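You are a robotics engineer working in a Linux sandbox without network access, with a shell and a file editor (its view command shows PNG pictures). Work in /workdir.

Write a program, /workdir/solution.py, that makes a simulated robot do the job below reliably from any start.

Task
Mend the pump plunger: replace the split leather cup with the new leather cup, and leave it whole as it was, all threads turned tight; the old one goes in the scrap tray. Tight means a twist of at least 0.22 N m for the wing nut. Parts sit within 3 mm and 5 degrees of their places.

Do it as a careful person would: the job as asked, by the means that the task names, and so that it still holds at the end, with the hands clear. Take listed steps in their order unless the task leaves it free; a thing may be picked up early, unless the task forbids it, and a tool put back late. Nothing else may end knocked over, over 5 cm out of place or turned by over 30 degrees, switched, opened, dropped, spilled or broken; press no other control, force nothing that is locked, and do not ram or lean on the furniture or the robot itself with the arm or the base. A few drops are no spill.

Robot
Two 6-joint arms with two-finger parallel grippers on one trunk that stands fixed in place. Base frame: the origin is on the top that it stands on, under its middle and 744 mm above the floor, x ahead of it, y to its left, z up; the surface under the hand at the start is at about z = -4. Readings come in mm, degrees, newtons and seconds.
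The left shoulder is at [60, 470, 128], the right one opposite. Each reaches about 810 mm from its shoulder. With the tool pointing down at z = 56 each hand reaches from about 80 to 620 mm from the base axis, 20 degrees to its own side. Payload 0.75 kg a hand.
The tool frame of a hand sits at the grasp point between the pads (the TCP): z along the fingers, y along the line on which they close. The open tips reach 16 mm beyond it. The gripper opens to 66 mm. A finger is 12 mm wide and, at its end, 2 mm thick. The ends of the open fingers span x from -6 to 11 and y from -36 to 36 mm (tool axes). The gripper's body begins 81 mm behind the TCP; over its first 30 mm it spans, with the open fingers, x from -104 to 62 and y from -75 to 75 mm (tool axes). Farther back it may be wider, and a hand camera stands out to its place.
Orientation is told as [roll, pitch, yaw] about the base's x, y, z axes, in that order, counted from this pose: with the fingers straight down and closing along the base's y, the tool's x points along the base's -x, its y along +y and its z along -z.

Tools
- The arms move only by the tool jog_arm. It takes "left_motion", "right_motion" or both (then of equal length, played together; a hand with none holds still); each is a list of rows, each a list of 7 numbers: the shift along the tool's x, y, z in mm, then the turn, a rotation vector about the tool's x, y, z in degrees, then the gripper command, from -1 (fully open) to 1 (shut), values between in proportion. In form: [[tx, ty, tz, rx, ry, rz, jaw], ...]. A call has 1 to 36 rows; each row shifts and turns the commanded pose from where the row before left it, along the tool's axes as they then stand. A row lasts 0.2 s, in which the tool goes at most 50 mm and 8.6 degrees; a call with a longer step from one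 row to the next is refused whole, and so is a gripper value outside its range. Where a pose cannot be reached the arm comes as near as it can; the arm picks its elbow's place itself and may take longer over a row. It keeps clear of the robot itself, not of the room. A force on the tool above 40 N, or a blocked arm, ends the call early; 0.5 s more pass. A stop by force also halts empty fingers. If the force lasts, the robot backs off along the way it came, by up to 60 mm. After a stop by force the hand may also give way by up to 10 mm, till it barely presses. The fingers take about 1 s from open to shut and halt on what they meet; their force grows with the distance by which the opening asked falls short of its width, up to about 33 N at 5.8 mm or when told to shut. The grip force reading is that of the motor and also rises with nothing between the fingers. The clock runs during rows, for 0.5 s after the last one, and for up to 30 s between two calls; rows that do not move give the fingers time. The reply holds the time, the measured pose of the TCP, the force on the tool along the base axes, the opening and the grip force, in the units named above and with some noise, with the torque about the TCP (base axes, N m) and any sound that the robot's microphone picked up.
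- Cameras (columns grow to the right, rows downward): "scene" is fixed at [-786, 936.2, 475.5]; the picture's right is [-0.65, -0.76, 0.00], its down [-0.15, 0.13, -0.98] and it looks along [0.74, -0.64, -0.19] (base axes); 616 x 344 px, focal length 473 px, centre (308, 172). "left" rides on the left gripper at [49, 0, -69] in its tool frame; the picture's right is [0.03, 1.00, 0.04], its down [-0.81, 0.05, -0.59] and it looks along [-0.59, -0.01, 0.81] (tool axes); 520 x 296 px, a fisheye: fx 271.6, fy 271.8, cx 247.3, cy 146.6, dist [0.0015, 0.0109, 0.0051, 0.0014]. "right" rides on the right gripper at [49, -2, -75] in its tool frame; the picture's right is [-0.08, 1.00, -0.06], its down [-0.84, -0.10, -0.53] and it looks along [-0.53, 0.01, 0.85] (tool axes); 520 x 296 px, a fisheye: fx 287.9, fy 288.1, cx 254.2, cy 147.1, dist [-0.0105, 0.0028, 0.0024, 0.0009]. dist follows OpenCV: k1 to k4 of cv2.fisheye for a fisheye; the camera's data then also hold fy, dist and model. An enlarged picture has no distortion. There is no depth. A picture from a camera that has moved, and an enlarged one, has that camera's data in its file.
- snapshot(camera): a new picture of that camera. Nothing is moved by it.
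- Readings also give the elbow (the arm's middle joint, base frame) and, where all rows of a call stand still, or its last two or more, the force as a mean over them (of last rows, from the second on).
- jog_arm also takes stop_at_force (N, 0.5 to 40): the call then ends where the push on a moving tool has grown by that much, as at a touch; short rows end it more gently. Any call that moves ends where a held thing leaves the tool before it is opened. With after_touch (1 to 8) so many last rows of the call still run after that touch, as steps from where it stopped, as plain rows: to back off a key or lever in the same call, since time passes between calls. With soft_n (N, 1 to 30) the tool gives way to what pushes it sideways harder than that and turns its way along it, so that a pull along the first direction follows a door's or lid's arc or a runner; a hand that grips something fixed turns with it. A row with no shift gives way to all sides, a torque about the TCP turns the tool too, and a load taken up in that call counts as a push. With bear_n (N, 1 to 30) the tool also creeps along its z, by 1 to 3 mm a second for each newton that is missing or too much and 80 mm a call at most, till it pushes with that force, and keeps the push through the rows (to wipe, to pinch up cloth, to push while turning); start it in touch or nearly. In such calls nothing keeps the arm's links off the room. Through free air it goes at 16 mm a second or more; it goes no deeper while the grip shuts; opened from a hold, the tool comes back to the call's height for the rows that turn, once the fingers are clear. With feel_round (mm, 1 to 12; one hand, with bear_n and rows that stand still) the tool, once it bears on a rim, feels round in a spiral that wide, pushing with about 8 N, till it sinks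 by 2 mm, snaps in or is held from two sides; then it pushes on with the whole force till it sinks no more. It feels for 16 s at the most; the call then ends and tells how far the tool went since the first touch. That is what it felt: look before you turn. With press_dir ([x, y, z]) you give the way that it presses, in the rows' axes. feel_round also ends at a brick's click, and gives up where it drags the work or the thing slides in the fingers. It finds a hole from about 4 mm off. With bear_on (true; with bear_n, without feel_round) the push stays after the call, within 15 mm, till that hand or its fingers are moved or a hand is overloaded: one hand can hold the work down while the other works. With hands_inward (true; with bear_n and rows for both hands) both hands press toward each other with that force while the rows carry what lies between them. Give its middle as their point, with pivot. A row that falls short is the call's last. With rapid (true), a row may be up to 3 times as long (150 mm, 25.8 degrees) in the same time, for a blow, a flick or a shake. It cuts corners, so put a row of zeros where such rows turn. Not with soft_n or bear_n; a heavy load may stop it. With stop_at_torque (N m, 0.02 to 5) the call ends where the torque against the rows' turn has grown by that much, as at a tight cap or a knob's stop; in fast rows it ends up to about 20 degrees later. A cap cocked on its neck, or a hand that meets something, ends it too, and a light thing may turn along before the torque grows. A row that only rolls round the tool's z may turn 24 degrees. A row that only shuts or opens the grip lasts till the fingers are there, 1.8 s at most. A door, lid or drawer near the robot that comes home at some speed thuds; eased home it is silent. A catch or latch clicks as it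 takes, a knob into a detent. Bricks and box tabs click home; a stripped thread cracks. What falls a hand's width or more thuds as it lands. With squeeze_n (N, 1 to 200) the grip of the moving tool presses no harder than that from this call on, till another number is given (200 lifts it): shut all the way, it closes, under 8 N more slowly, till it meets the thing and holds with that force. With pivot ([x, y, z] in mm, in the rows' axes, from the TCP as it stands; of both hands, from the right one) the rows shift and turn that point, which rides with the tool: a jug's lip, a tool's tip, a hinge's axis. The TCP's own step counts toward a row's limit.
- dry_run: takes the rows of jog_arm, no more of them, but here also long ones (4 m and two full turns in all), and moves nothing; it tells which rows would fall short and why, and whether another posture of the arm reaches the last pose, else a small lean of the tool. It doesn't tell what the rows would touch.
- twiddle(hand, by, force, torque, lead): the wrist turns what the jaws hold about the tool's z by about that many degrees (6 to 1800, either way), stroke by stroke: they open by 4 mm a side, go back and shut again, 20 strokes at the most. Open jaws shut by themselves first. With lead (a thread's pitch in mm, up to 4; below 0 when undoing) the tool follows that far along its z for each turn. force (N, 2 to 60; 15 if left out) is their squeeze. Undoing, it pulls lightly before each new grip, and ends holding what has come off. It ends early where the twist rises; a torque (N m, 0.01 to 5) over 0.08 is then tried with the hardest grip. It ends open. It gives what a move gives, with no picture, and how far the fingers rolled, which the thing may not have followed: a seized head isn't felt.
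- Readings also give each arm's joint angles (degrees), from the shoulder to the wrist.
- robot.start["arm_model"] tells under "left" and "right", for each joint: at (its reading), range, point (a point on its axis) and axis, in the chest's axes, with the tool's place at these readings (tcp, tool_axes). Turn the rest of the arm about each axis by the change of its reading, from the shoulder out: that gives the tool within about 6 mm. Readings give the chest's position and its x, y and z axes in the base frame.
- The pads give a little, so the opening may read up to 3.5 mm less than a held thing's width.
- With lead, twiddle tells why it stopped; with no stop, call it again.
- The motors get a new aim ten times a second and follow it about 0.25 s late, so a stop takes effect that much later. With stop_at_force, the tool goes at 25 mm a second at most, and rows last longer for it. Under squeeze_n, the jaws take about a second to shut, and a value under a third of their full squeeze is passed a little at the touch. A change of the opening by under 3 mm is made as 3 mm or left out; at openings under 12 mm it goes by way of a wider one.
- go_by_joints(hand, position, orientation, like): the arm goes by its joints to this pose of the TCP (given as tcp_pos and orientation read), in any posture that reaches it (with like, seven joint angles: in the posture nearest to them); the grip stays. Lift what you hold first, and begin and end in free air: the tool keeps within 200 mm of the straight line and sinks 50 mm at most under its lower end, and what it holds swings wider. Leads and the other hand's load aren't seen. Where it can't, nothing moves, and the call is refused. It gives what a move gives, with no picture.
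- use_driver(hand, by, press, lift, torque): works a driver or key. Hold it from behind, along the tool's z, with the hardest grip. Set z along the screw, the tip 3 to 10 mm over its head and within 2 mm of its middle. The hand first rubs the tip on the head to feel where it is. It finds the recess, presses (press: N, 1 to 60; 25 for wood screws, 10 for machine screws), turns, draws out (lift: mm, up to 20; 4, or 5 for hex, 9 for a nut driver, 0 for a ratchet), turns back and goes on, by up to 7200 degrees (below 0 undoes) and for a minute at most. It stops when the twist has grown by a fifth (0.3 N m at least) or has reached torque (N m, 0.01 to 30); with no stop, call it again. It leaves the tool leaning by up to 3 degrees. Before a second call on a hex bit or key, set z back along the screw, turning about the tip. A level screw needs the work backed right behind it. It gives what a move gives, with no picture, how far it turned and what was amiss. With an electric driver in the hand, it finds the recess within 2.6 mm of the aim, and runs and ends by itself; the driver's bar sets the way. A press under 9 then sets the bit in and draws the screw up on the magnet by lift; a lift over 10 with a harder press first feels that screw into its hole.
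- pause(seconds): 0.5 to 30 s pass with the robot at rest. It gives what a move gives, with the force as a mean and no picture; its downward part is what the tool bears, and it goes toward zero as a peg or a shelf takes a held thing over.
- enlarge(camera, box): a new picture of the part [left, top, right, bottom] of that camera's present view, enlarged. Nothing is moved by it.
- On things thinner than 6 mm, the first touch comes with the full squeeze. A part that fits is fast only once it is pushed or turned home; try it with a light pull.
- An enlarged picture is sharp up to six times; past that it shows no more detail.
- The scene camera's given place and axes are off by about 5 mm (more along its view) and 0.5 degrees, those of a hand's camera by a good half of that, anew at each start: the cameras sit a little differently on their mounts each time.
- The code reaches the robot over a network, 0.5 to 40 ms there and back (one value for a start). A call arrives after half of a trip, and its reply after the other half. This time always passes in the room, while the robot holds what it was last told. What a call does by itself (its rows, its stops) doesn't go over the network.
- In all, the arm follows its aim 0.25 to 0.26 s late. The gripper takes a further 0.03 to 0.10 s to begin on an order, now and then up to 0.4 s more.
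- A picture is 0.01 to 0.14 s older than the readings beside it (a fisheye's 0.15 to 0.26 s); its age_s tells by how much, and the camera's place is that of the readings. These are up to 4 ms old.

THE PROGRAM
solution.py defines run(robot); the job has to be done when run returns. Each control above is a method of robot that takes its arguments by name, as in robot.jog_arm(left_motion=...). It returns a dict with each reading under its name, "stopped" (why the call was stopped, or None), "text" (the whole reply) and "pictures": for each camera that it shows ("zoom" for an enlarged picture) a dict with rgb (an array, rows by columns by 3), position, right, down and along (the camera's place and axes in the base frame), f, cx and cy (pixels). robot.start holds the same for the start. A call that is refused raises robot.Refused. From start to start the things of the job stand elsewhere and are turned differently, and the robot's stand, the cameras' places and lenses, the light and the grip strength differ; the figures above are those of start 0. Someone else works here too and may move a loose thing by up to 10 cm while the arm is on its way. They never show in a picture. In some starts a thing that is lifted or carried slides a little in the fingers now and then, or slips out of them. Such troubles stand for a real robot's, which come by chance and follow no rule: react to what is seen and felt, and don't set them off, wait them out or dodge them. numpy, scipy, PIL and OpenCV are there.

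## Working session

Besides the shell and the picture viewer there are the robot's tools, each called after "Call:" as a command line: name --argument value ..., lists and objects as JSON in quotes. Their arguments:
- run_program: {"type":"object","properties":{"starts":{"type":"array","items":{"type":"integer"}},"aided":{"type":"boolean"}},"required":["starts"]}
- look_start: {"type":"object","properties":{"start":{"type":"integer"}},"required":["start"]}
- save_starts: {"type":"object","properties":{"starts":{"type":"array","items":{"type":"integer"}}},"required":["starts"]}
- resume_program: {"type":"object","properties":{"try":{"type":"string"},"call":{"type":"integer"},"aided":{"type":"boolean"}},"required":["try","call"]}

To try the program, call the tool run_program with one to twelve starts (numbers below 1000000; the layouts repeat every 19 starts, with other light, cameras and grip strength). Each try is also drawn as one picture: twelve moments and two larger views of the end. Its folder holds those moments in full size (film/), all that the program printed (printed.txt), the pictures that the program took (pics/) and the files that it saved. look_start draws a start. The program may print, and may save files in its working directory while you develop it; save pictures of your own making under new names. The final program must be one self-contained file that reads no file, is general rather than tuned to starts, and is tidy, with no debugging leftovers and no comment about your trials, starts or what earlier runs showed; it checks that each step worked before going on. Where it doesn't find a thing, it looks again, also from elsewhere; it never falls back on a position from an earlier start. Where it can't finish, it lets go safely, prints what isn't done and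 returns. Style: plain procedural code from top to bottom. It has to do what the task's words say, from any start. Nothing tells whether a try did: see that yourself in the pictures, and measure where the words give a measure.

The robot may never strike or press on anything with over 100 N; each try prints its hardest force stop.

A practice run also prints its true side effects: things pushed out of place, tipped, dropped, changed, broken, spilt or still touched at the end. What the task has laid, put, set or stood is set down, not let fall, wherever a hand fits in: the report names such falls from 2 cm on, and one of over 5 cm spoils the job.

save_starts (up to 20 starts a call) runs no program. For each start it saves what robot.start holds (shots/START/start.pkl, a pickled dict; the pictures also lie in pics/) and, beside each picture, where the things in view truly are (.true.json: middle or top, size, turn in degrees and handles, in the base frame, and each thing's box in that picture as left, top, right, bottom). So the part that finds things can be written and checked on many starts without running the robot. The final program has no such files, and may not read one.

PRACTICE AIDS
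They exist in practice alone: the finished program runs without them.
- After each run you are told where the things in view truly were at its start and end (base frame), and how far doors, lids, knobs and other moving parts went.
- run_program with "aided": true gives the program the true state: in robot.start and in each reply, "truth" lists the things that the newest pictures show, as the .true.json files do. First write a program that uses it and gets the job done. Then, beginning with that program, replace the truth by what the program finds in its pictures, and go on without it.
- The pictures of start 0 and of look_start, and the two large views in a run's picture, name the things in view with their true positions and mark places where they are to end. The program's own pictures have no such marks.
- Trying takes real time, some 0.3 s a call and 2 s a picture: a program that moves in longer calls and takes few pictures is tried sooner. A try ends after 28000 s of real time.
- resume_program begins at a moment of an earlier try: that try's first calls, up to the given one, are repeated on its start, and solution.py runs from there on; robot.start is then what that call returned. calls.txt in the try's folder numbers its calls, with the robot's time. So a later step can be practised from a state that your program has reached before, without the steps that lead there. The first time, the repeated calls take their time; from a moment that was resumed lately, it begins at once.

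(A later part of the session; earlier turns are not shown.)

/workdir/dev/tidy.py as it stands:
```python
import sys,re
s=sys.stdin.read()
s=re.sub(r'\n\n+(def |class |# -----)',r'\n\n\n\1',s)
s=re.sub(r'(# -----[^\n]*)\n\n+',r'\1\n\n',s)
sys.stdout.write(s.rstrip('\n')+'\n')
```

```bash
cd /workdir && tar czf bak/src_052.tgz src dev/*.py && cat mk.sh && ./mk.sh && wc -l solution.py && sed -n 1,330p solution.py
```

```text
#!/bin/bash
# usage: ./mk.sh exp.py  (dev build)   or ./mk.sh (final build)
cd /workdir
if [ -n "$1" ]; then cat src/*.py dev/hook.py "$@" > solution.py; else cat src/*.py | grep -v '^ *\(dbg\|stage\)(' | cat -s | python3 dev/tidy.py > solution.py; python3 dev/unused.py; fi
(cat src/*.py; echo "def dbg(*a): print(*a)") > dev/sol.py
python3 -m py_compile solution.py
unused top: []
attrs never read: set()
1527 lines; longest 150 ; over 130: 13
1526 solution.py
"""Mend the pump plunger: swap the split leather cup for the new one.

Lengths are mm, angles degrees. Poses are 4 x 4 matrices in a level frame that lies on the base frame.
"""
from itertools import cycle
from types import SimpleNamespace

import cv2
import numpy as np
from scipy import ndimage
from scipy.optimize import least_squares
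from scipy.spatial.transform import Rotation

JOINTS = [0, 1, 3, 4, 5, 6]  # the six real joints among the seven readings
OPENING = 66.0
FULL_SQUEEZE, CUP_SQUEEZE = 200, 7  # newtons; a loose cup goes oval in a hard grip
BLOCKED = 20.0  # newtons; friction alone never reads as so hard an upward push
TIP = 16.0  # the fingertips reach this far beyond the TCP
WRIST = 200.0  # the wrist lies this far behind it
ARM_LENGTH, REACH = 606.0, 582.0  # from the shoulder to the wrist, stretched and with the elbow still a little bent
UP = np.array([0.0, 0.0, 1.0])
FINGER = np.array([(-9.1, 2.0, -9), (-1.9, 0.1, TIP), (8.4, 0.1, TIP), (8.4, 1.6, TIP), (12.8, 9.4, -4)])  # outline when shut

job = SimpleNamespace()


class Stuck(Exception):
    """A step that could not be done."""


# ---------------------------------------------------------------- geometry

def frame(at=(0, 0, 0), turn=(0, 0, 0)):
    pose = np.eye(4)
    pose[:3, :3] = cv2.Rodrigues(np.radians(np.array(turn, float)))[0]
    pose[:3, 3] = at
    return pose


def turn_of(pose):
    return Rotation.from_matrix(pose[:3, :3]).as_rotvec(degrees=True)


def carry(pose, points):
    return np.asarray(points) @ pose[:3, :3].T + pose[:3, 3]


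def raised(pose, by):
    return frame(by * UP) @ pose


def pointing_down(at, yaw):
    return frame(at, (0, 0, yaw)) @ frame(turn=(0, 180, 0))


def heading(vector):
    return np.degrees(np.arctan2(vector[1], vector[0]))


def yaw_of(pose):
    return heading(pose[:3, 1]) - 90


def tilt_of(pose):
    return np.degrees(np.arctan2(length(pose[:2, 2]), pose[2, 2]))


def wrap(angle, period=360):
    return (angle + period / 2) % period - period / 2


def length(vectors):
    return np.linalg.norm(vectors, axis=-1)


# ---------------------------------------------------------------- the arms

def make_arm(name):
    model = job.reading["arm_model"][name]
    chest = np.array(job.reading["chest position"])
    tool = frame(chest + model["tcp"], turn_of(np.array(model["tool_axes"]).T))
    arm = SimpleNamespace(name=name, side=1 if name == "left" else -1, tool=tool, jaw=-1.0, held=None,
                          at=np.array(model["at"])[JOINTS], limits=np.array(model["range"])[JOINTS],
                          points=chest + np.array(model["point"])[JOINTS], axes=np.array(model["axis"])[JOINTS],
                          errors=np.zeros(19), slack=np.zeros(6), friction={1: [8.0], -1: [6.0]},
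                          lens=job.reading["pictures"][name])
    arm.mount = np.linalg.inv(read_pose(arm)) @ camera_pose(arm.lens)
    return arm


def other(arm):
    return job.arms[arm is job.arms[0]]


def joints(arm):
    return np.array(job.reading[arm.name + "_joint angles"])[JOINTS]


def wrist_roll(arm):
    return -arm.side * joints(arm)[5]


def gap(arm):
    return job.reading[arm.name + "_finger_gap"]


def read_pose(arm):
    turn = Rotation.from_euler("xyz", job.reading[arm.name + "_orientation"], degrees=True)
    return frame(job.reading[arm.name + "_tcp_pos"], turn.as_rotvec(degrees=True)) @ frame(turn=(0, 180, 0))


def chain(arm, angles):
    """The tool's pose, and a point and the direction of each joint's axis, at these joint angles."""
    pose, points, axes = np.eye(4), [], []
    for point, axis, angle in zip(arm.points, arm.axes, angles - arm.at):
        points.append(carry(pose, point))
        axes.append(pose[:3, :3] @ axis)
        link = frame(turn=axis * angle)
        link[:3, 3] = point - link[:3, :3] @ point
        pose = pose @ link
    return pose @ arm.tool, np.array(points), np.array(axes)


def jacobian(arm, angles):
    pose, points, axes = chain(arm, angles)
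    return np.vstack([np.radians(np.cross(axes, pose[:3, 3] - points)).T, axes.T])


def difference(goal, pose):
    """The shift and the turn, in base axes, that lead from pose to goal."""
    return np.r_[goal[:3, 3] - pose[:3, 3], turn_of(goal[:3, :3] @ pose[:3, :3].T)]


def correction(arm, angles, errors):
    """What carries a pose that is read at these joint angles to where it truly is.

    errors: 0-5 joint offsets, 6-7 sag of shoulder and elbow, 8-12 shift and lean of the arm's foot,
    13-18 shift and turn of the camera on its mount.
    """
    read, points, _ = chain(arm, angles)
    elbow, wrist = (points[[2, 4], :2] - points[0, :2]) @ (read[:2, 3] - points[0, :2]) / length(read[:2, 3] - points[0, :2])
    sag = np.zeros(6)
    sag[1:3] = (0.03 + errors[6:8]) * [0.0076 * elbow + 0.0125 * wrist, 0.0125 * (wrist - elbow)]
    foot = frame(points[0] + errors[8:11], (*errors[11:13], 0)) @ frame(-points[0])
    return foot @ chain(arm, angles + errors[:6] + sag)[0] @ np.linalg.inv(read)


def true_pose(arm):
    return correction(arm, joints(arm), arm.errors) @ read_pose(arm)


def jog(arm, steps, **options):
    rows = [[*map(float, step), float(arm.jaw)] for step in steps]
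    job.reading = job.robot.jog_arm(**{arm.name + "_motion": rows}, **options)
    stopped = job.reading["stopped"] or ""
    if stopped and "stop_at_torque" not in options and (arm.held or "left the tool" not in stopped):
        raise Stuck(stopped)
    return stopped


def roll(arm, angle, step=20, **options):
    count = int(np.ceil(abs(angle) / step))
    return jog(arm, [np.r_[0, 0, 0, 0, 0, angle / count]] * count, **options) if count else ""


def shift(arm, motion, speed=30.0, rest=0):
    """Shift and turn the tool by motion (base axes), first taking up the play that friction gives the joints."""
    before, start = joints(arm), read_pose(arm)
    rates = jacobian(arm, before)
    wanted = np.linalg.pinv(rates) @ motion
    play = np.array([0.1, 0.6 + length(start[:2, 3] - arm.points[0, :2]) / 650, 0.5, 0.1, 0.2, 0.0])
    extra = 0.7 * (np.sign(wanted) * play - arm.slack) * np.clip(abs(wanted) / 0.4 - 0.25, 0, 1)
    count = int(np.clip(np.ceil(max(length(motion[:3]) / speed, length(motion[3:]) / 7)), 1, 34 - rest))
    parts = [motion / count] * count
    if length(extra) > 0.5:
        parts.insert(0, rates @ extra)
    else:
        parts[0] = parts[0] + rates @ extra
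    steps, axes = [], start[:3, :3]
    for part in parts:
        steps.append(np.r_[part[:3] @ axes, part[3:] @ axes])
        axes = frame(turn=part[3:])[:3, :3] @ axes
    jog(arm, steps + [np.zeros(6)] * rest)
    went = joints(arm) - before
    arm.slack = np.where(abs(went) > 0.45, np.sign(went) * play, np.clip(arm.slack + wanted + extra - went, -play, play))


def facing(arm, point):
    return heading(point - arm.points[0])


def roll_at(arm, pose):
    """About the angle that the wrist's last joint needs for a pose."""
    return wrap(facing(arm, carry(pose, -WRIST * UP)) - yaw_of(pose))


def wrist_angles(spans, pose):
    """How far the wrist has to bend and to roll for a tool turned like pose, for each span from shoulder to wrist."""
    slope = np.arcsin(spans[:, 2] / length(spans)) - np.arccos(np.minimum(length(spans) / ARM_LENGTH, 1))
    x, y, z = (np.c_[spans[:, :2], length(spans[:, :2]) * np.tan(slope)] @ pose[:3, :3]).T
    return heading((z, np.hypot(x, y))), heading((-x, y))


def reachable(arm, pose):
    """The pose, leaning outward as far as the arm's length and its wrist's range call for."""
    pose, outward = pose.copy(), frame(turn=carry(frame(turn=facing(arm, pose[:3, 3]) * UP), (0, -2, 0)))
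    for _ in range(30):
        span = carry(pose, -WRIST * UP) - arm.points[1]
        if length(span) > REACH + 5 or wrist_angles(span[None], pose)[0] > 120:
            pose[:3, :3] = outward[:3, :3] @ pose[:3, :3]
    return pose


def move(arm, goal, within=3.0, speed=30.0, tries=4):
    """Bring the tool to a true pose; tells whether it got there."""
    goal = reachable(arm, goal)
    if abs(roll_at(arm, goal) - wrist_roll(arm)) > 70:
        roll(arm, roll_at(arm, goal) - wrist_roll(arm))
    for _ in range(tries):
        miss = difference(goal, true_pose(arm))
        if length(miss[:3]) < within and length(miss[3:]) < 0.7 + within / 3:
            return True
        shift(arm, difference(np.linalg.inv(correction(arm, joints(arm), arm.errors)) @ goal, read_pose(arm)), speed, rest=2)
        if job.reading[arm.name + "_wrist_force"][2] > BLOCKED:
            break
    return length(difference(goal, true_pose(arm))[:3]) < 2 * within


def swing(arm, angles):
    """Turn all joints evenly to these angles, which takes the wrist safely through its straight position."""
    poses = [chain(arm, between)[0] for between in np.linspace(joints(arm), angles, 25)]
    steps = [np.linalg.inv(pose) @ following for pose, following in zip(poses, poses[1:])]
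    jog(arm, [np.r_[step[:3, 3], turn_of(step)] for step in steps])


# ---------------------------------------------------------------- the cameras

def camera_pose(picture):
    return frame(picture["position"], turn_of(np.array([picture["right"], picture["down"], picture["along"]]).T))


def mount_error(arm, errors):
    return frame(errors[13:16] @ arm.mount[:3, :3], errors[16:19])


def place_view(view, errors):
    """The true pose of the camera that took this view."""
    return correction(view.arm, view.angles, errors) @ view.read @ mount_error(view.arm, errors)


def tool_of(view):
    return view.pose @ np.linalg.inv(view.arm.mount @ mount_error(view.arm, view.arm.errors))


def look(arm, at, radius):
    """An enlarged picture of what lies within radius of a point."""
    x, y, z = carry(np.linalg.inv(true_pose(arm) @ arm.mount), at)
    lens, (rows, columns) = arm.lens, arm.lens["rgb"].shape[:2]
    bend = lens["f"] * np.arctan2(np.hypot(x, y), z) / max(np.hypot(x, y), 1e-6)
    half = min(lens["f"] * np.arctan(radius / length([x, y, z])), 0.4 * columns)
    u = np.clip(lens["cx"] + bend * x, half, columns - half)
    v = np.clip(lens["cy"] + bend * y, 10, rows - 10)
    tall = min(half, v, rows - v)
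    picture = job.robot.enlarge(camera=arm.name, box=[int(u - half), int(v - tall), int(u + half), int(v + tall)])["pictures"]["zoom"]
    view = SimpleNamespace(arm=arm, angles=joints(arm), gap=gap(arm), read=camera_pose(picture), rgb=picture["rgb"],
                           fields={}, f=picture["f"], middle=np.array([picture["cx"], picture["cy"]]) - 0.5)
    view.pose = place_view(view, arm.errors)
    view.clear = clear_of_fingers(view)
    return view


def project(view, points):
    local = (points - view.pose[:3, 3]) @ view.pose[:3, :3]
    return view.middle + view.f * local[..., :2] / np.maximum(local[..., 2:], 1.0)


def sample(image, pixels):
    """The image's values at an n x m array of pixels; zero outside it."""
    return cv2.remap(image, pixels.astype(np.float32), None, cv2.INTER_LINEAR)


# ---------------------------------------------------------------- laying outlines on pictures

SEEN, SURE = 0.4, 0.55  # an outline that fits this well counts as seen, or as seen beyond doubt


def edge_field(view, blur):
    """For each pixel, how clear an edge is there (0 to 1) times the cosine and sine of twice its direction."""
    if blur not in view.fields:
        image = cv2.GaussianBlur(np.sqrt(view.rgb + np.float32(8)), (0, 0), blur)
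        across, down = (cv2.Sobel(image, -1, *order, scale=blur / 8) for order in ((1, 0), (0, 1)))
        field = np.dstack([(across ** 2 - down ** 2).sum(2), (2 * across * down).sum(2)])
        strength = np.sqrt(length(field))[..., None] + 1e-6
        view.fields[blur] = field / (strength * (strength + 0.04 + 2 * np.median(strength[::4, ::4])))
    return view.fields[blur]


def trace(corners, spacing=1.0):
    """Short strokes (n x 2 x 3) along the lines from corner to corner."""
    corners, strokes = np.array(corners, float), []
    for start, end in zip(corners, corners[1:]):
        count = max(1, round(length(end - start) / spacing))
        shares = (np.arange(count)[:, None] + [0.5, 0.6]) / count
        strokes.append(start + shares[..., None] * (end - start))
    return np.concatenate(strokes)


def agreement(view, strokes, blur, shifts=np.zeros((1, 1, 3))):
    """How well each stroke lies on an edge of the view, for each of the shifts."""
    ends = project(view, strokes)
    twice = 2 * np.arctan2(*(ends[:, 1] - ends[:, 0]).T[::-1])
    found = sample(edge_field(view, blur), project(view, strokes[:, 0] + shifts))
    return -found[..., 0] * np.cos(twice) - found[..., 1] * np.sin(twice)


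def fit(views, outline, pose, reach):
    """The pose near the given one at which outline(view, pose) lies best on the views' edges, and how well.

    reach tells how far to search along and about each of the pose's own axes.
    """
    reach = np.r_[reach, np.zeros(6 - len(reach))]
    ways = np.diag(reach)[reach > 0]
    place, step = np.zeros(len(ways)), None
    while step is None or step > 0.2:
        now = pose @ frame(*(place @ ways).reshape(2, 3))
        if step is None or step > 1.5:
            outlines = [outline(view, now) for view in views]
        seen = [(view, carry(now, strokes), (ways[:, None, :3] + np.cross(np.radians(ways[:, None, 3:]), strokes[:, 0])) @ now[:3, :3].T)
                for view, strokes in zip(views, outlines) if len(strokes)]
        count = sum(map(len, outlines))
```

```bash
cd /workdir && sed -n 330,760p solution.py
```

```text
        count = sum(map(len, outlines))
        if count < 12:
            return now, 0.0
        crossing = []
        for view, strokes, rates in seen:
            start, end = project(view, strokes[:, 0]), project(view, strokes[:, 1])
            normal = (end - start)[:, ::-1] * [1, -1] / (length(end - start)[:, None] + 1e-9)
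            crossing.append(100 * ((project(view, strokes[:, 0] + rates / 100) - start) * normal).sum(2))
        axes, pixels, _ = np.linalg.svd(np.hstack(crossing) / np.sqrt(count), full_matrices=False)
        if step is None:
            step = max(2.0, 2 ** np.ceil(np.log2(np.prod(2 * np.maximum(pixels, 2)) / 6000) / len(ways)))
            spans = np.floor(pixels / step)
        else:
            step, spans = step / 2, np.full(len(ways), 2)
        grid = np.stack(np.meshgrid(*[np.arange(-span, span + 1) for span in spans]), -1).reshape(-1, len(ways))
        tries = (grid * step / (pixels + 1e-6)) @ axes.T
        tries = tries[(length(place + tries) <= 1) & (length(grid / np.maximum(spans, 1)) < 1.2)]
        scores = sum(agreement(view, strokes, max(1.0, 0.75 * step), np.tensordot(tries, rates, 1)).sum(1) for view, strokes, rates in seen)
        place = place + tries[scores.argmax()]
    return pose @ frame(*(place @ ways).reshape(2, 3)), scores.max() / count


# ---------------------------------------------------------------- calibration on the bench's grain

def plane(low, high, step, height):
    x, y = np.meshgrid(np.arange(low[0], high[0], step), np.arange(low[1], high[1], step))
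    return np.stack([x, y, np.full(x.shape, height)], -1)


def clear_of_fingers(view):
    """1 where the view shows the room, 0 where it shows the fingers."""
    mask = np.ones(view.rgb.shape[:2], np.uint8)
    for side in (-1, 1):
        corners = np.r_[FINGER, [(-16, 3.8, -34), (20, 21, -34), (-20, 0, -60), (-20, 40, -60)]]
        corners = project(view, carry(tool_of(view), (corners + [0, view.gap / 2 - 0.5, 0]) * [1, side, 1]))
        cv2.fillConvexPoly(mask, cv2.convexHull(corners.astype(np.int32)), 0)
    return mask


def finger_outline(view, _):
    return np.concatenate([trace((FINGER + [0, view.gap / 2, 0]) * [1, side, 1], 0.7) for side in (-1, 1)])


def find_marks(view):
    """Marks of the bench, as rays in the camera's axes, with their looks as seen from straight above."""
    eye = view.pose[:3, 3]
    height, step = eye[2] - job.bench, 0.9
    middle = eye + view.pose[:3, 2] * 0.75 * height
    grid = plane(middle - 0.8 * height, middle + 0.8 * height, step, job.bench)
    pixels = project(view, grid)
    grey = np.log(sample(view.rgb, pixels).mean(2, dtype=np.float32) + 10)
    grain = cv2.GaussianBlur(grey, (0, 0), 0.7) - cv2.GaussianBlur(grey, (0, 0), 5)
    grain = (128 + 127 * np.tanh(12 * grain)).astype(np.uint8)
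    sift = cv2.SIFT_create(2500, contrastThreshold=0.01, edgeThreshold=12)
    found = sift.detect(grain, cv2.erode(sample(view.clear, pixels), np.ones((21, 21))))
    found, looks = sift.compute(grain, [cv2.KeyPoint(*at, size, 0, 1, octave) for at, size, octave in
                                        sorted({(k.pt, k.size, k.octave) for k in found if k.size < 12})])
    view.looks = looks
    view.spots = grid[0, 0] + step * np.array([(*k.pt, 0) for k in found]).reshape(-1, 3)
    view.rays = (view.spots - eye) @ view.pose[:3, :3]


def add_view(view):
    """Keep a view for the calibration, with the marks that it shares with the earlier ones."""
    find_marks(view)
    if len(view.spots) < 20:
        return
    for index, earlier in enumerate(job.views):
        pairs = np.array([(a.queryIdx, a.trainIdx) for a, b in cv2.BFMatcher().knnMatch(view.looks, earlier.looks, 2)
                          if a.distance < 0.8 * b.distance], int).reshape(-1, 2)
        pairs = pairs[length(view.spots[pairs[:, 0]] - earlier.spots[pairs[:, 1]]) < 130]
        if len(pairs) < 12:
            continue
        agree = cv2.findHomography(view.spots[pairs[:, 0], :2], earlier.spots[pairs[:, 1], :2], cv2.RANSAC, 1.2)[1]
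        pairs = pairs[agree.ravel() > 0]
        if len(pairs) >= 12:
            job.matches += [(len(job.views), index, *view.rays[a], *earlier.rays[b]) for a, b in pairs[::len(pairs) // 80 + 1]]
    job.views.append(view)


def calibrate(views):
    """Fit the errors of both arms and the bench's height, so that every mark lies in one place in all views."""
    for view in views:
        add_view(view)
    matches = np.array(job.matches)
    if len(matches) < 200:
        raise Stuck("the hand cameras show too little of the bench to calibrate the arms")
    spread = np.r_[0.8, 0.8, 0.8, 3, 3, 3, 0.02, 0.02, 0.5, 0.5, 0.3, 0.3, 0.3, 3, 3, 3, 0.3, 0.3, 0.3]
    spread = np.r_[spread, spread, 20]

    def misses(values, scale):
        errors = dict(left=values[:19], right=values[19:38])
        poses = np.array([place_view(view, errors[view.arm.name]) for view in job.views])
        spots = []
        for index, rays in ((matches[:, 0], matches[:, 2:5]), (matches[:, 1], matches[:, 5:8])):
            pose = poses[index.astype(int)]
            rays = np.einsum("nij,nj->ni", pose[:, :3, :3], rays)
            spots.append(pose[:, :2, 3] + rays[:, :2] * ((values[38] - pose[:, 2, 3]) / rays[:, 2])[:, None])
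        apart = spots[0] - spots[1]
        job.scatter = np.median(length(apart))
        tips = [(carry(arm.mount @ mount_error(arm, errors[arm.name]), arm.tips) - TIP * UP) / 0.05 for arm in job.arms]
        return np.r_[(apart / np.sqrt(1 + (length(apart)[:, None] / scale) ** 2)).ravel(), values / spread, np.ravel(tips)]

    values = np.r_[job.arms[0].errors, job.arms[1].errors, job.bench]
    for scale in (100, 8, 1):
        values = least_squares(misses, values, args=(scale,), x_scale=spread, max_nfev=8, ftol=1e-4).x
    job.arms[0].errors, job.arms[1].errors, job.bench = values[:19], values[19:38], values[38]
    for view in job.views:
        view.pose = place_view(view, view.arm.errors)
    if job.scatter > 1.5:
        raise Stuck("the arms could not be calibrated")


# ---------------------------------------------------------------- the parts' shapes

# Half cross-sections as (radius, height) and seats above the bench, for a plunger of the usual size.
SECTIONS = dict(
    cup=[(28.5, 0), (27.7, 15), (10.45, 16.1), (10.45, 12.7), (25.5, 12.7), (26, 0)],
    spacer=[(23.2, 0.3), (23.2, 16.8), (22.2, 18), (10.55, 18), (10.55, 0)],
    follower=[(26.1, 0), (26.1, 6.3), (25, 7.6), (17, 7.6), (17, 14.8), (16.4, 15.9), (10.6, 15.9), (10.6, 0)],
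    collar=[(14.1, 0.1), (14.1, 8), (13.5, 8.7), (4.55, 8.7), (4.55, 0)],
    nut=[(9.4, 0.2), (9.4, 10.9), (8.8, 11.6), (4.35, 11.6), (4.35, 0)],
    rod=[(10, 88), (10, 135.6), (7.9, 137.8), (4, 137.8), (4, 160), (3, 161.5), (0, 161.5), (0, 88)])
WING = [(9.4, 2), (12.1, 2.3), (21, 12), (21.7, 15), (20.5, 21), (18.5, 22.3), (12, 21.2), (7.2, 11.9)]
WING_HALF = 1.9
REVERSIBLE = ("spacer", "collar")  # the same either way up
# The height of the spot that lies 4 mm behind the fingertips when a part is held, and the width between the pads.
GRIPS = dict(cup=(8.5, 56), spacer=(10, 46), follower=(13.5, 33.2), collar=(7.5, 27), nut=(10, 42.5))
TUMBLED_GRIPS = dict(GRIPS, follower=(3.5, 51), collar=(4.5, 27), nut=(15, 42.5))
STACK = [("cup", 88), ("spacer", 104), ("cup", 110), ("follower", 126), ("collar", 142), ("nut", 151)]
NUT_SEAT, STUD_TOP, PITCH = 151, 161.5, 1.25
TRAY = np.array([65.5, 55.5, 25.0])  # half its length, half its width, and its height


def grip_of(part):
    return job.scale * np.array((TUMBLED_GRIPS if part.tumbled else GRIPS)[part.shape])


def width(part):
    return grip_of(part)[1]


def radius_of(part):
    return max(width(part) / 2, job.scale * SECTIONS[part.shape][0][0])


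def on_rod(height):
    return job.foot + height * job.scale * UP


def off_axis(pose):
    return length(pose[:2, 3] - job.foot[:2])


def in_sight(view, pose, strokes):
    return strokes[sample(view.clear, project(view, carry(pose, strokes[None, :, 0])))[0] > 0] if len(strokes) else strokes


def outline_of(parts, scale, hiding=()):
    """The outline function for (name, height) parts on one axis; the hiding ones only cover the others."""
    solid = np.zeros((2, 2000, 320), np.uint8)
    for name, height in [*parts, *hiding]:
        for layer, corners in enumerate([SECTIONS[name], WING][:1 + (name == "nut")]):
            cv2.fillPoly(solid[layer], [np.int32(10 * (np.array(corners) + [0, height + 1]))], 1)
    solid = ndimage.minimum_filter(solid, (1, 4, 4))

    def outline(view, pose):
        eye = carry(np.linalg.inv(pose), view.pose[:3, 3]) / scale
        strokes = []
        for name, height in parts:
            section = np.array(SECTIONS[name]) + [0, height]
            for radius, z in section[section[:, 0] > 0]:
                angles = np.linspace(0, 2 * np.pi, int(24 + 3 * radius), endpoint=False)[:, None] + [0, 0.01]
                strokes.append(np.stack([radius * np.cos(angles), radius * np.sin(angles), z + 0 * angles], -1))
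            if name == "nut":
                strokes += [trace([(face * WING_HALF, side * r, height + z) for r, z in WING]) for side in (-1, 1) for face in (-1, 1)]
        strokes = np.concatenate(strokes)
        rays = (eye - strokes[:, :1]) / length(eye - strokes[:, :1])[..., None]
        x, y, z = np.moveaxis(strokes[:, :1] + rays * np.geomspace(0.6, 70, 60)[:, None], -1, 0)
        rows = np.clip(10 * (z + 1), 0, 1999).astype(int)
        hidden = solid[0, rows, np.minimum(10 * np.hypot(x, y), 319).astype(int)] | (
            solid[1, rows, np.minimum(10 * abs(y), 319).astype(int)] & (abs(x) < WING_HALF - 0.2))
        return in_sight(view, pose, scale * strokes[~hidden.any(1)])

    return outline


def rim_outline(size):
    """The outline function for the rim of a tray."""
    sides = np.array([[(-0.85, 1, 1), (0.85, 1, 1)], [(1, -0.85, 1), (1, 0.85, 1)]])
    strokes = np.concatenate([trace(side * size * (way, way, 1), 4) for side in sides for way in (-1, 1)])
    return lambda view, pose: in_sight(view, pose, strokes)


# ---------------------------------------------------------------- finding things

AREA = np.array([(-150, -480), (560, 480)])  # the part of the bench that the arms can work on
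CELL = 1.5
# Where the left hand looks over the bench from, as x, y, z, yaw and lean; the right hand mirrors them.
STATIONS = np.array([(260, 330, 320, -40, 0), (330, 220, 310, -130, 0), (230, 110, 305, -160, -8), (130, 230, 305, -175, -8),
                     (150, 130, 310, -70, 15), (220, 120, 305, -10, 0), (100, 220, 310, 70, 10)])
ASIDES = [(0, 0, 0, 0, 0), (25, 15, 0, 28, 0), (15, 35, 10, -28, 0), (-15, 10, -15, 12, 5)]  # added to these to look from elsewhere


def from_above(view, grid):
    """The view's colours on a level grid, and 1 where it shows them."""
    pixels = project(view, grid)
    shown = cv2.erode(sample(view.clear, pixels), np.ones((7, 7))) * (length(grid - view.pose[:3, 3]) < 560)
    return sample(view.rgb, pixels), shown.astype(np.float32)


def bare_bench(views):
    """True for the cells of AREA where all views show the same grain at the bench's height."""
    grid = plane(*AREA, CELL, job.bench)
    total = squares = count = 0
    for view in views:
        rgb, shown = from_above(view, grid)
        grey = np.log(rgb.mean(2, dtype=np.float32) + 10)
        grain = cv2.GaussianBlur(grey, (0, 0), 0.9) - cv2.GaussianBlur(grey, (0, 0), 2.5)
        grain *= shown / np.sqrt(cv2.GaussianBlur(grain ** 2, (0, 0), 3) + 1e-6)
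        total, squares, count = total + grain, squares + grain ** 2, count + shown
    return cv2.GaussianBlur(total ** 2 - squares, (0, 0), 6) > 0.33 * (cv2.GaussianBlur((count - 1) * squares, (0, 0), 6) + 0.5)


def ring_places(views, rings, area, step, count):
    """The places in the area where level circles, given as (radius, height), lie best on the views' edges."""
    total = seen = 0
    for radius, height in rings:
        grid = plane(*area, step, height)
        x, y = np.meshgrid(*[np.arange(-int(radius / step) - 1, int(radius / step) + 2)] * 2)
        ring = np.maximum(1 - abs(np.hypot(x, y) - radius / step), 0)
        ring, twice = ring / ring.sum(), 2 * np.arctan2(y, x)
        for view in views:
            rgb, shown = from_above(view, grid)
            field = edge_field(SimpleNamespace(rgb=rgb, fields={}), 1) * shown[..., None]
            total += cv2.filter2D(field[..., 0], -1, ring * np.cos(twice)) + cv2.filter2D(field[..., 1], -1, ring * np.sin(twice))
            seen += cv2.filter2D(shown, -1, ring)
    score = total / (seen + 0.2 * len(rings) * len(views))
    peaks = ndimage.maximum_filter(score, int(20 / step)) == score
    return grid[peaks][np.argsort(-score[peaks])[:count], :2]


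def on_bench(place):
    return np.r_[place[:2], job.bench]


def in_tray(point):
    return (abs(carry(np.linalg.inv(job.tray), point)) < TRAY - [10, 10, 0]).all()


def views_of(point, views):
    """Up to five of the views, the nearest ones that show the point."""
    showing = [view for view in views if sample(view.clear, project(view, point[None, None]))[0, 0]]
    return sorted(showing, key=lambda view: length(view.pose[:3, 3] - point))[:5]


def best(fits):
    return max(fits, key=lambda found: found[1])


def find_plunger(views):
    """Find the foot of the plunger's axis and its rough scale; tells whether the views show it."""
    fits = []
    for scale in (0.92, 0.96, 1.0, 1.04, 1.08):
        rings = [(scale * radius, job.bench + scale * height) for radius, height in ((25.6, 133), (14, 150.5), (9.1, 163))]
        outline = outline_of(STACK[:5], scale)
        for place in ring_places(views, rings, [(-40, -330), (480, 330)], 2, 2):
            foot = on_bench(place)
            fits.append((*fit(views_of(foot + 140 * UP, views), outline, frame(foot), [5, 5, 4]), scale))
    pose, score, scale = best(fits)
    job.foot, job.scale = on_bench(pose[:3, 3]), scale + (pose[2, 3] - job.bench) / 140
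    return score > SEEN


def reddest_box(views):
    """The pose at which a box of the tray's size stands out most in red from the bench."""
    grid = plane(*AREA, 3, job.bench + 20)
    redness = []
    for view in views:
        rgb, shown = from_above(view, grid)
        red, green, _ = np.log(cv2.blur(rgb, (3, 3)) + 6.0).transpose(2, 0, 1)
        tint = np.ma.masked_array(red - green, shown == 0)
        redness.append(tint - np.ma.median(tint))
    redness = np.clip(np.ma.median(np.ma.array(redness), 0).filled(0), 0, None)
    fits, offsets = [], plane((-108, -108), (109, 109), 3, 0)
    for yaw in range(0, 180, 6):
        beyond = (abs(carry(frame(turn=-yaw * UP), offsets))[..., :2] - TRAY[:2]).max(-1)
        floor, rim, around = beyond < -6, abs(beyond + 1) < 5, abs(beyond - 13) < 6
        score = cv2.filter2D(redness, -1, (floor / floor.sum() + rim / rim.sum()) / 2 - around / around.sum())
        fits.append((frame(on_bench(grid.reshape(-1, 3)[score.argmax()]), yaw * UP), score.max()))
    return best(fits)[0]


def find_tray(views):
    """Find the red scrap tray, with x along its long side; tells whether the views show it."""
    rough = reddest_box(views)
    pose, score = best(fit(views_of(rough[:3, 3], views), rim_outline(TRAY + (longer, wider, 0)), rough @ frame(turn=yaw * UP), [25, 25, 0, 0, 0, 12])
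                       for yaw in (0, 90) for longer in (-3, 0, 3) for wider in (-3, 0, 3))
    if score > SEEN:
        job.tray = pose
    return score > SEEN


def is_taken(spots, but):
    """Whether each of the spots lies on a loose part other than this one."""
    others = [part for part in job.parts if part is not but and part.place != "rod"]
    return sum(length(spots[..., :2] - part.pose[:2, 3]) < radius_of(part) + 6 for part in others) > 0


def standing(part, views):
    """The pose, upright on the bench, at which the part fits the views best; and how well."""
    rings = [(job.scale * radius, job.bench + job.scale * height) for radius, height in SECTIONS[part.shape][1:3]]
    spots = [on_bench(place) for place in ring_places(views, rings, AREA, 1.2, 8)]
    fits = [fit(views_of(spot, views), outline_of([(part.shape, 0)], job.scale), frame(spot), [5, 5, 6]) for spot in spots]
    return best((pose, score - is_taken(pose[:3, 3], part)) for pose, score in fits)


def changed_spots(part, views):
    """The few free spots of the bench, of about the part's size, where these views differ most from the survey's."""
    grid, changes = plane(*AREA, CELL, job.bench + 8), []
    for pair in zip(job.first_views, views):
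        (old, was_shown), (new, shown) = (from_above(view, grid) for view in pair)
        ratio, both = np.log((cv2.blur(new, (3, 3)) + 10.0) / (cv2.blur(old, (3, 3)) + 10.0)), was_shown * shown > 0
        changes.append(np.ma.masked_array(length(ratio - np.median(ratio[both], 0)), ~both))
    change = np.minimum(np.ma.median(np.ma.array(changes), 0).filled(0), 0.5)
    change[is_taken(grid, part) | (job.bare < -30)] = 0
    blur = 0.3 * width(part) / CELL
    change = cv2.GaussianBlur(change, (0, 0), blur) - cv2.GaussianBlur(change, (0, 0), 3 * blur)
    peaks = ndimage.maximum_filter(change, 15) == change
    return grid[peaks][np.argsort(-change[peaks])[:3]]


def locate(part, views, spot, above):
    """The part's best pose, however turned, with its middle near a spot or up to so far above it; and how well it fits."""
    outline, is_nut = outline_of([(part.shape, 0)], job.scale), part.shape == "nut"
    shifts = np.mgrid[-15:16:3, -15:16:3, -3:above:3].reshape(3, -1).T
    shifts, guesses = shifts[length(shifts[:, :2]) < 16, None], []
    for tilt in range(0, 91 if part.shape in REVERSIBLE else 181, 18):
        for yaw in np.arange(0, 360, 18 / (np.sin(np.radians(tilt)) + 0.01)):
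            for spin in range(0, 180, 20) if is_nut else [0]:
                pose = frame(spot, yaw * UP) @ frame(turn=(0, tilt, 0)) @ frame(-8 * UP, spin * UP)
                scores = np.hstack([agreement(view, carry(pose, strokes), 5, shifts)
                                    for view in views for strokes in [outline(view, pose)[::4]] if len(strokes)]).mean(1)
                guesses.append((frame(shifts[scores.argmax(), 0]) @ pose, scores.max()))
    guesses.sort(key=lambda guess: -guess[1])
    return best(fit(views, outline, pose, [5, 5, 5, 16, 16, 16 * is_nut]) for pose, _ in guesses[:10])


# ---------------------------------------------------------------- where a hand fits in

LEANS = {0: 0, 15: 3, 24: 5, 32: 6, 40: 8, -12: 8, -24: 10, -40: 13}  # each with the room that it has to gain to be chosen
LEAN_RANGE = (-40, 50)  # beyond these the hand's bracket or its camera would touch the bench
OPEN_FINGERS = np.array([(x, side * y, z) for side in (-1, 1) for x, y, z in [
    (-3, 36, 14), (9, 36, 14), (-7, 42, 0), (12, 42, 0), (-16, 54, -34), (20, 54, -34)]])
HAND_BODY = np.array([(x, side * y, z) for side in (-1, 1) for xs, ys, z in [
    ((42, 62), (6, 18), -66), ((-30, 0, 30), (15, 45, 60, 75), -81), ((-104, -82, -60), (8, 22), -95),
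    ((-100, -60, -20, 30), (10, 28), -140)] for x in xs for y in ys])


def leaning(at, yaw, lean):
    return pointing_down(at, yaw) @ frame(turn=(0, -lean, 0))


def station(arm, x, y, z, yaw, lean):
    return leaning((x, y * arm.side, z), yaw * arm.side, lean)


def grasp(part, pose, yaw, lean=0):
    """The tool's pose for holding a part that has this pose."""
    aside = 2.0 if part.shape != "nut" or part.tumbled else 0.0
    return leaning(carry(pose, grip_of(part)[0] * UP), yaw, lean) @ frame((-aside, 0, 4 - TIP))


def righting(hold):
    """For a part that has this pose in the tool: the lean that brings it nearest to upright, and the tilt that is left."""
    needed = heading(-hold[[2, 0], 2])
    lean = np.clip(needed, *LEAN_RANGE)
    return lean, needed - lean


def tilt_left(tool, pose):
    return abs(righting(np.linalg.inv(tool) @ pose)[1])


def obstacles(but):
    """Upright cylinders (x, y, radius, height) round all that is known to stand on the bench."""
    found = [(0, 0, 52, 400), (*job.foot[:2], 68, 65), (*job.foot[:2], 12, 178), *job.clutter]
    found += [(*job.foot[:2], 31, (part.seat + 22) * job.scale) for part in job.parts if part.place == "rod"]
    found += [(*arm.points[0, :2], 70, 180) for arm in job.arms]
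    found += [(*carry(job.tray, (x, y, 0))[:2], 42, 27) for x in (-36, 36) for y in (-24, 24)]
    found += [(*part.pose[:2, 3], radius_of(part) + 3, 25) for part in job.parts if part is not but and part.place == "bench"]
    return np.array(found)


def bare_radius(points):
    """How far the bare bench reaches round each point; below zero where there is none."""
    cells = (points[..., :2] - AREA[0]) / CELL
    return ndimage.map_coordinates(job.bare, [cells[..., 1], cells[..., 0]], order=0, mode="nearest")


def clearance(points, but):
    """The room round each point. What is neither bare bench nor a known thing is taken to rise steeply."""
    height = points[..., 2] - job.bench
    room = bare_radius(points) + height / 3
    for x, y, radius, top in obstacles(but):
        room = np.minimum(room, np.maximum(np.hypot(points[..., 0] - x, points[..., 1] - y) - radius, height - top))
    return room


def approaches(arm, part, lean, places=None):
    """The room that the arm has at its best yaw to hold the part, and that yaw: as it lies, or upright at each of the places.

    Lack of room weighs far more at the hand's body than at the fingers. A grasp that has failed before is given less.
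    """
    lying, yaws, rooms, merits = np.eye(4), np.arange(0, 360, 15), [], []
    if places is None:
        lying, places = part.pose, np.zeros(3)
        if part.shape == "nut" or 10 < tilt_of(lying) < 170:
            yaws = (yaw_of(lying) if part.shape == "nut" else heading(lying[:3, 2])) + np.array([0, 180])
    places = np.atleast_2d(places)
    for yaw in yaws:
        pose = grasp(part, lying, yaw, lean)
        wrists = places + carry(pose, -WRIST * UP)
        spans = wrists - arm.points[1]
        forearm = wrists[:, None] - spans[:, None] * np.linspace(0, 0.3, 5)[:, None] * [1, 1, 0]
        fingers, body = (clearance(places[:, None] + carry(pose, points), part).min(1) for points in (OPEN_FINGERS, HAND_BODY))
        body = np.minimum(body, clearance(forearm, part).min(1) - 32)
        room = np.min([fingers, body, 5 * body - 20], 0) - 30 * sum(length(difference(pose, old)) < 20 for old in job.failed_grasps)
        bend, twist = np.abs(wrist_angles(spans, pose))
        reached = (length(spans) < REACH) & (length(spans[:, :2]) > 140) & (twist < 150) & (bend > 15) & ((bend < 85) | (lean >= 0))
        rooms.append(np.where(reached, room, -1000))
```

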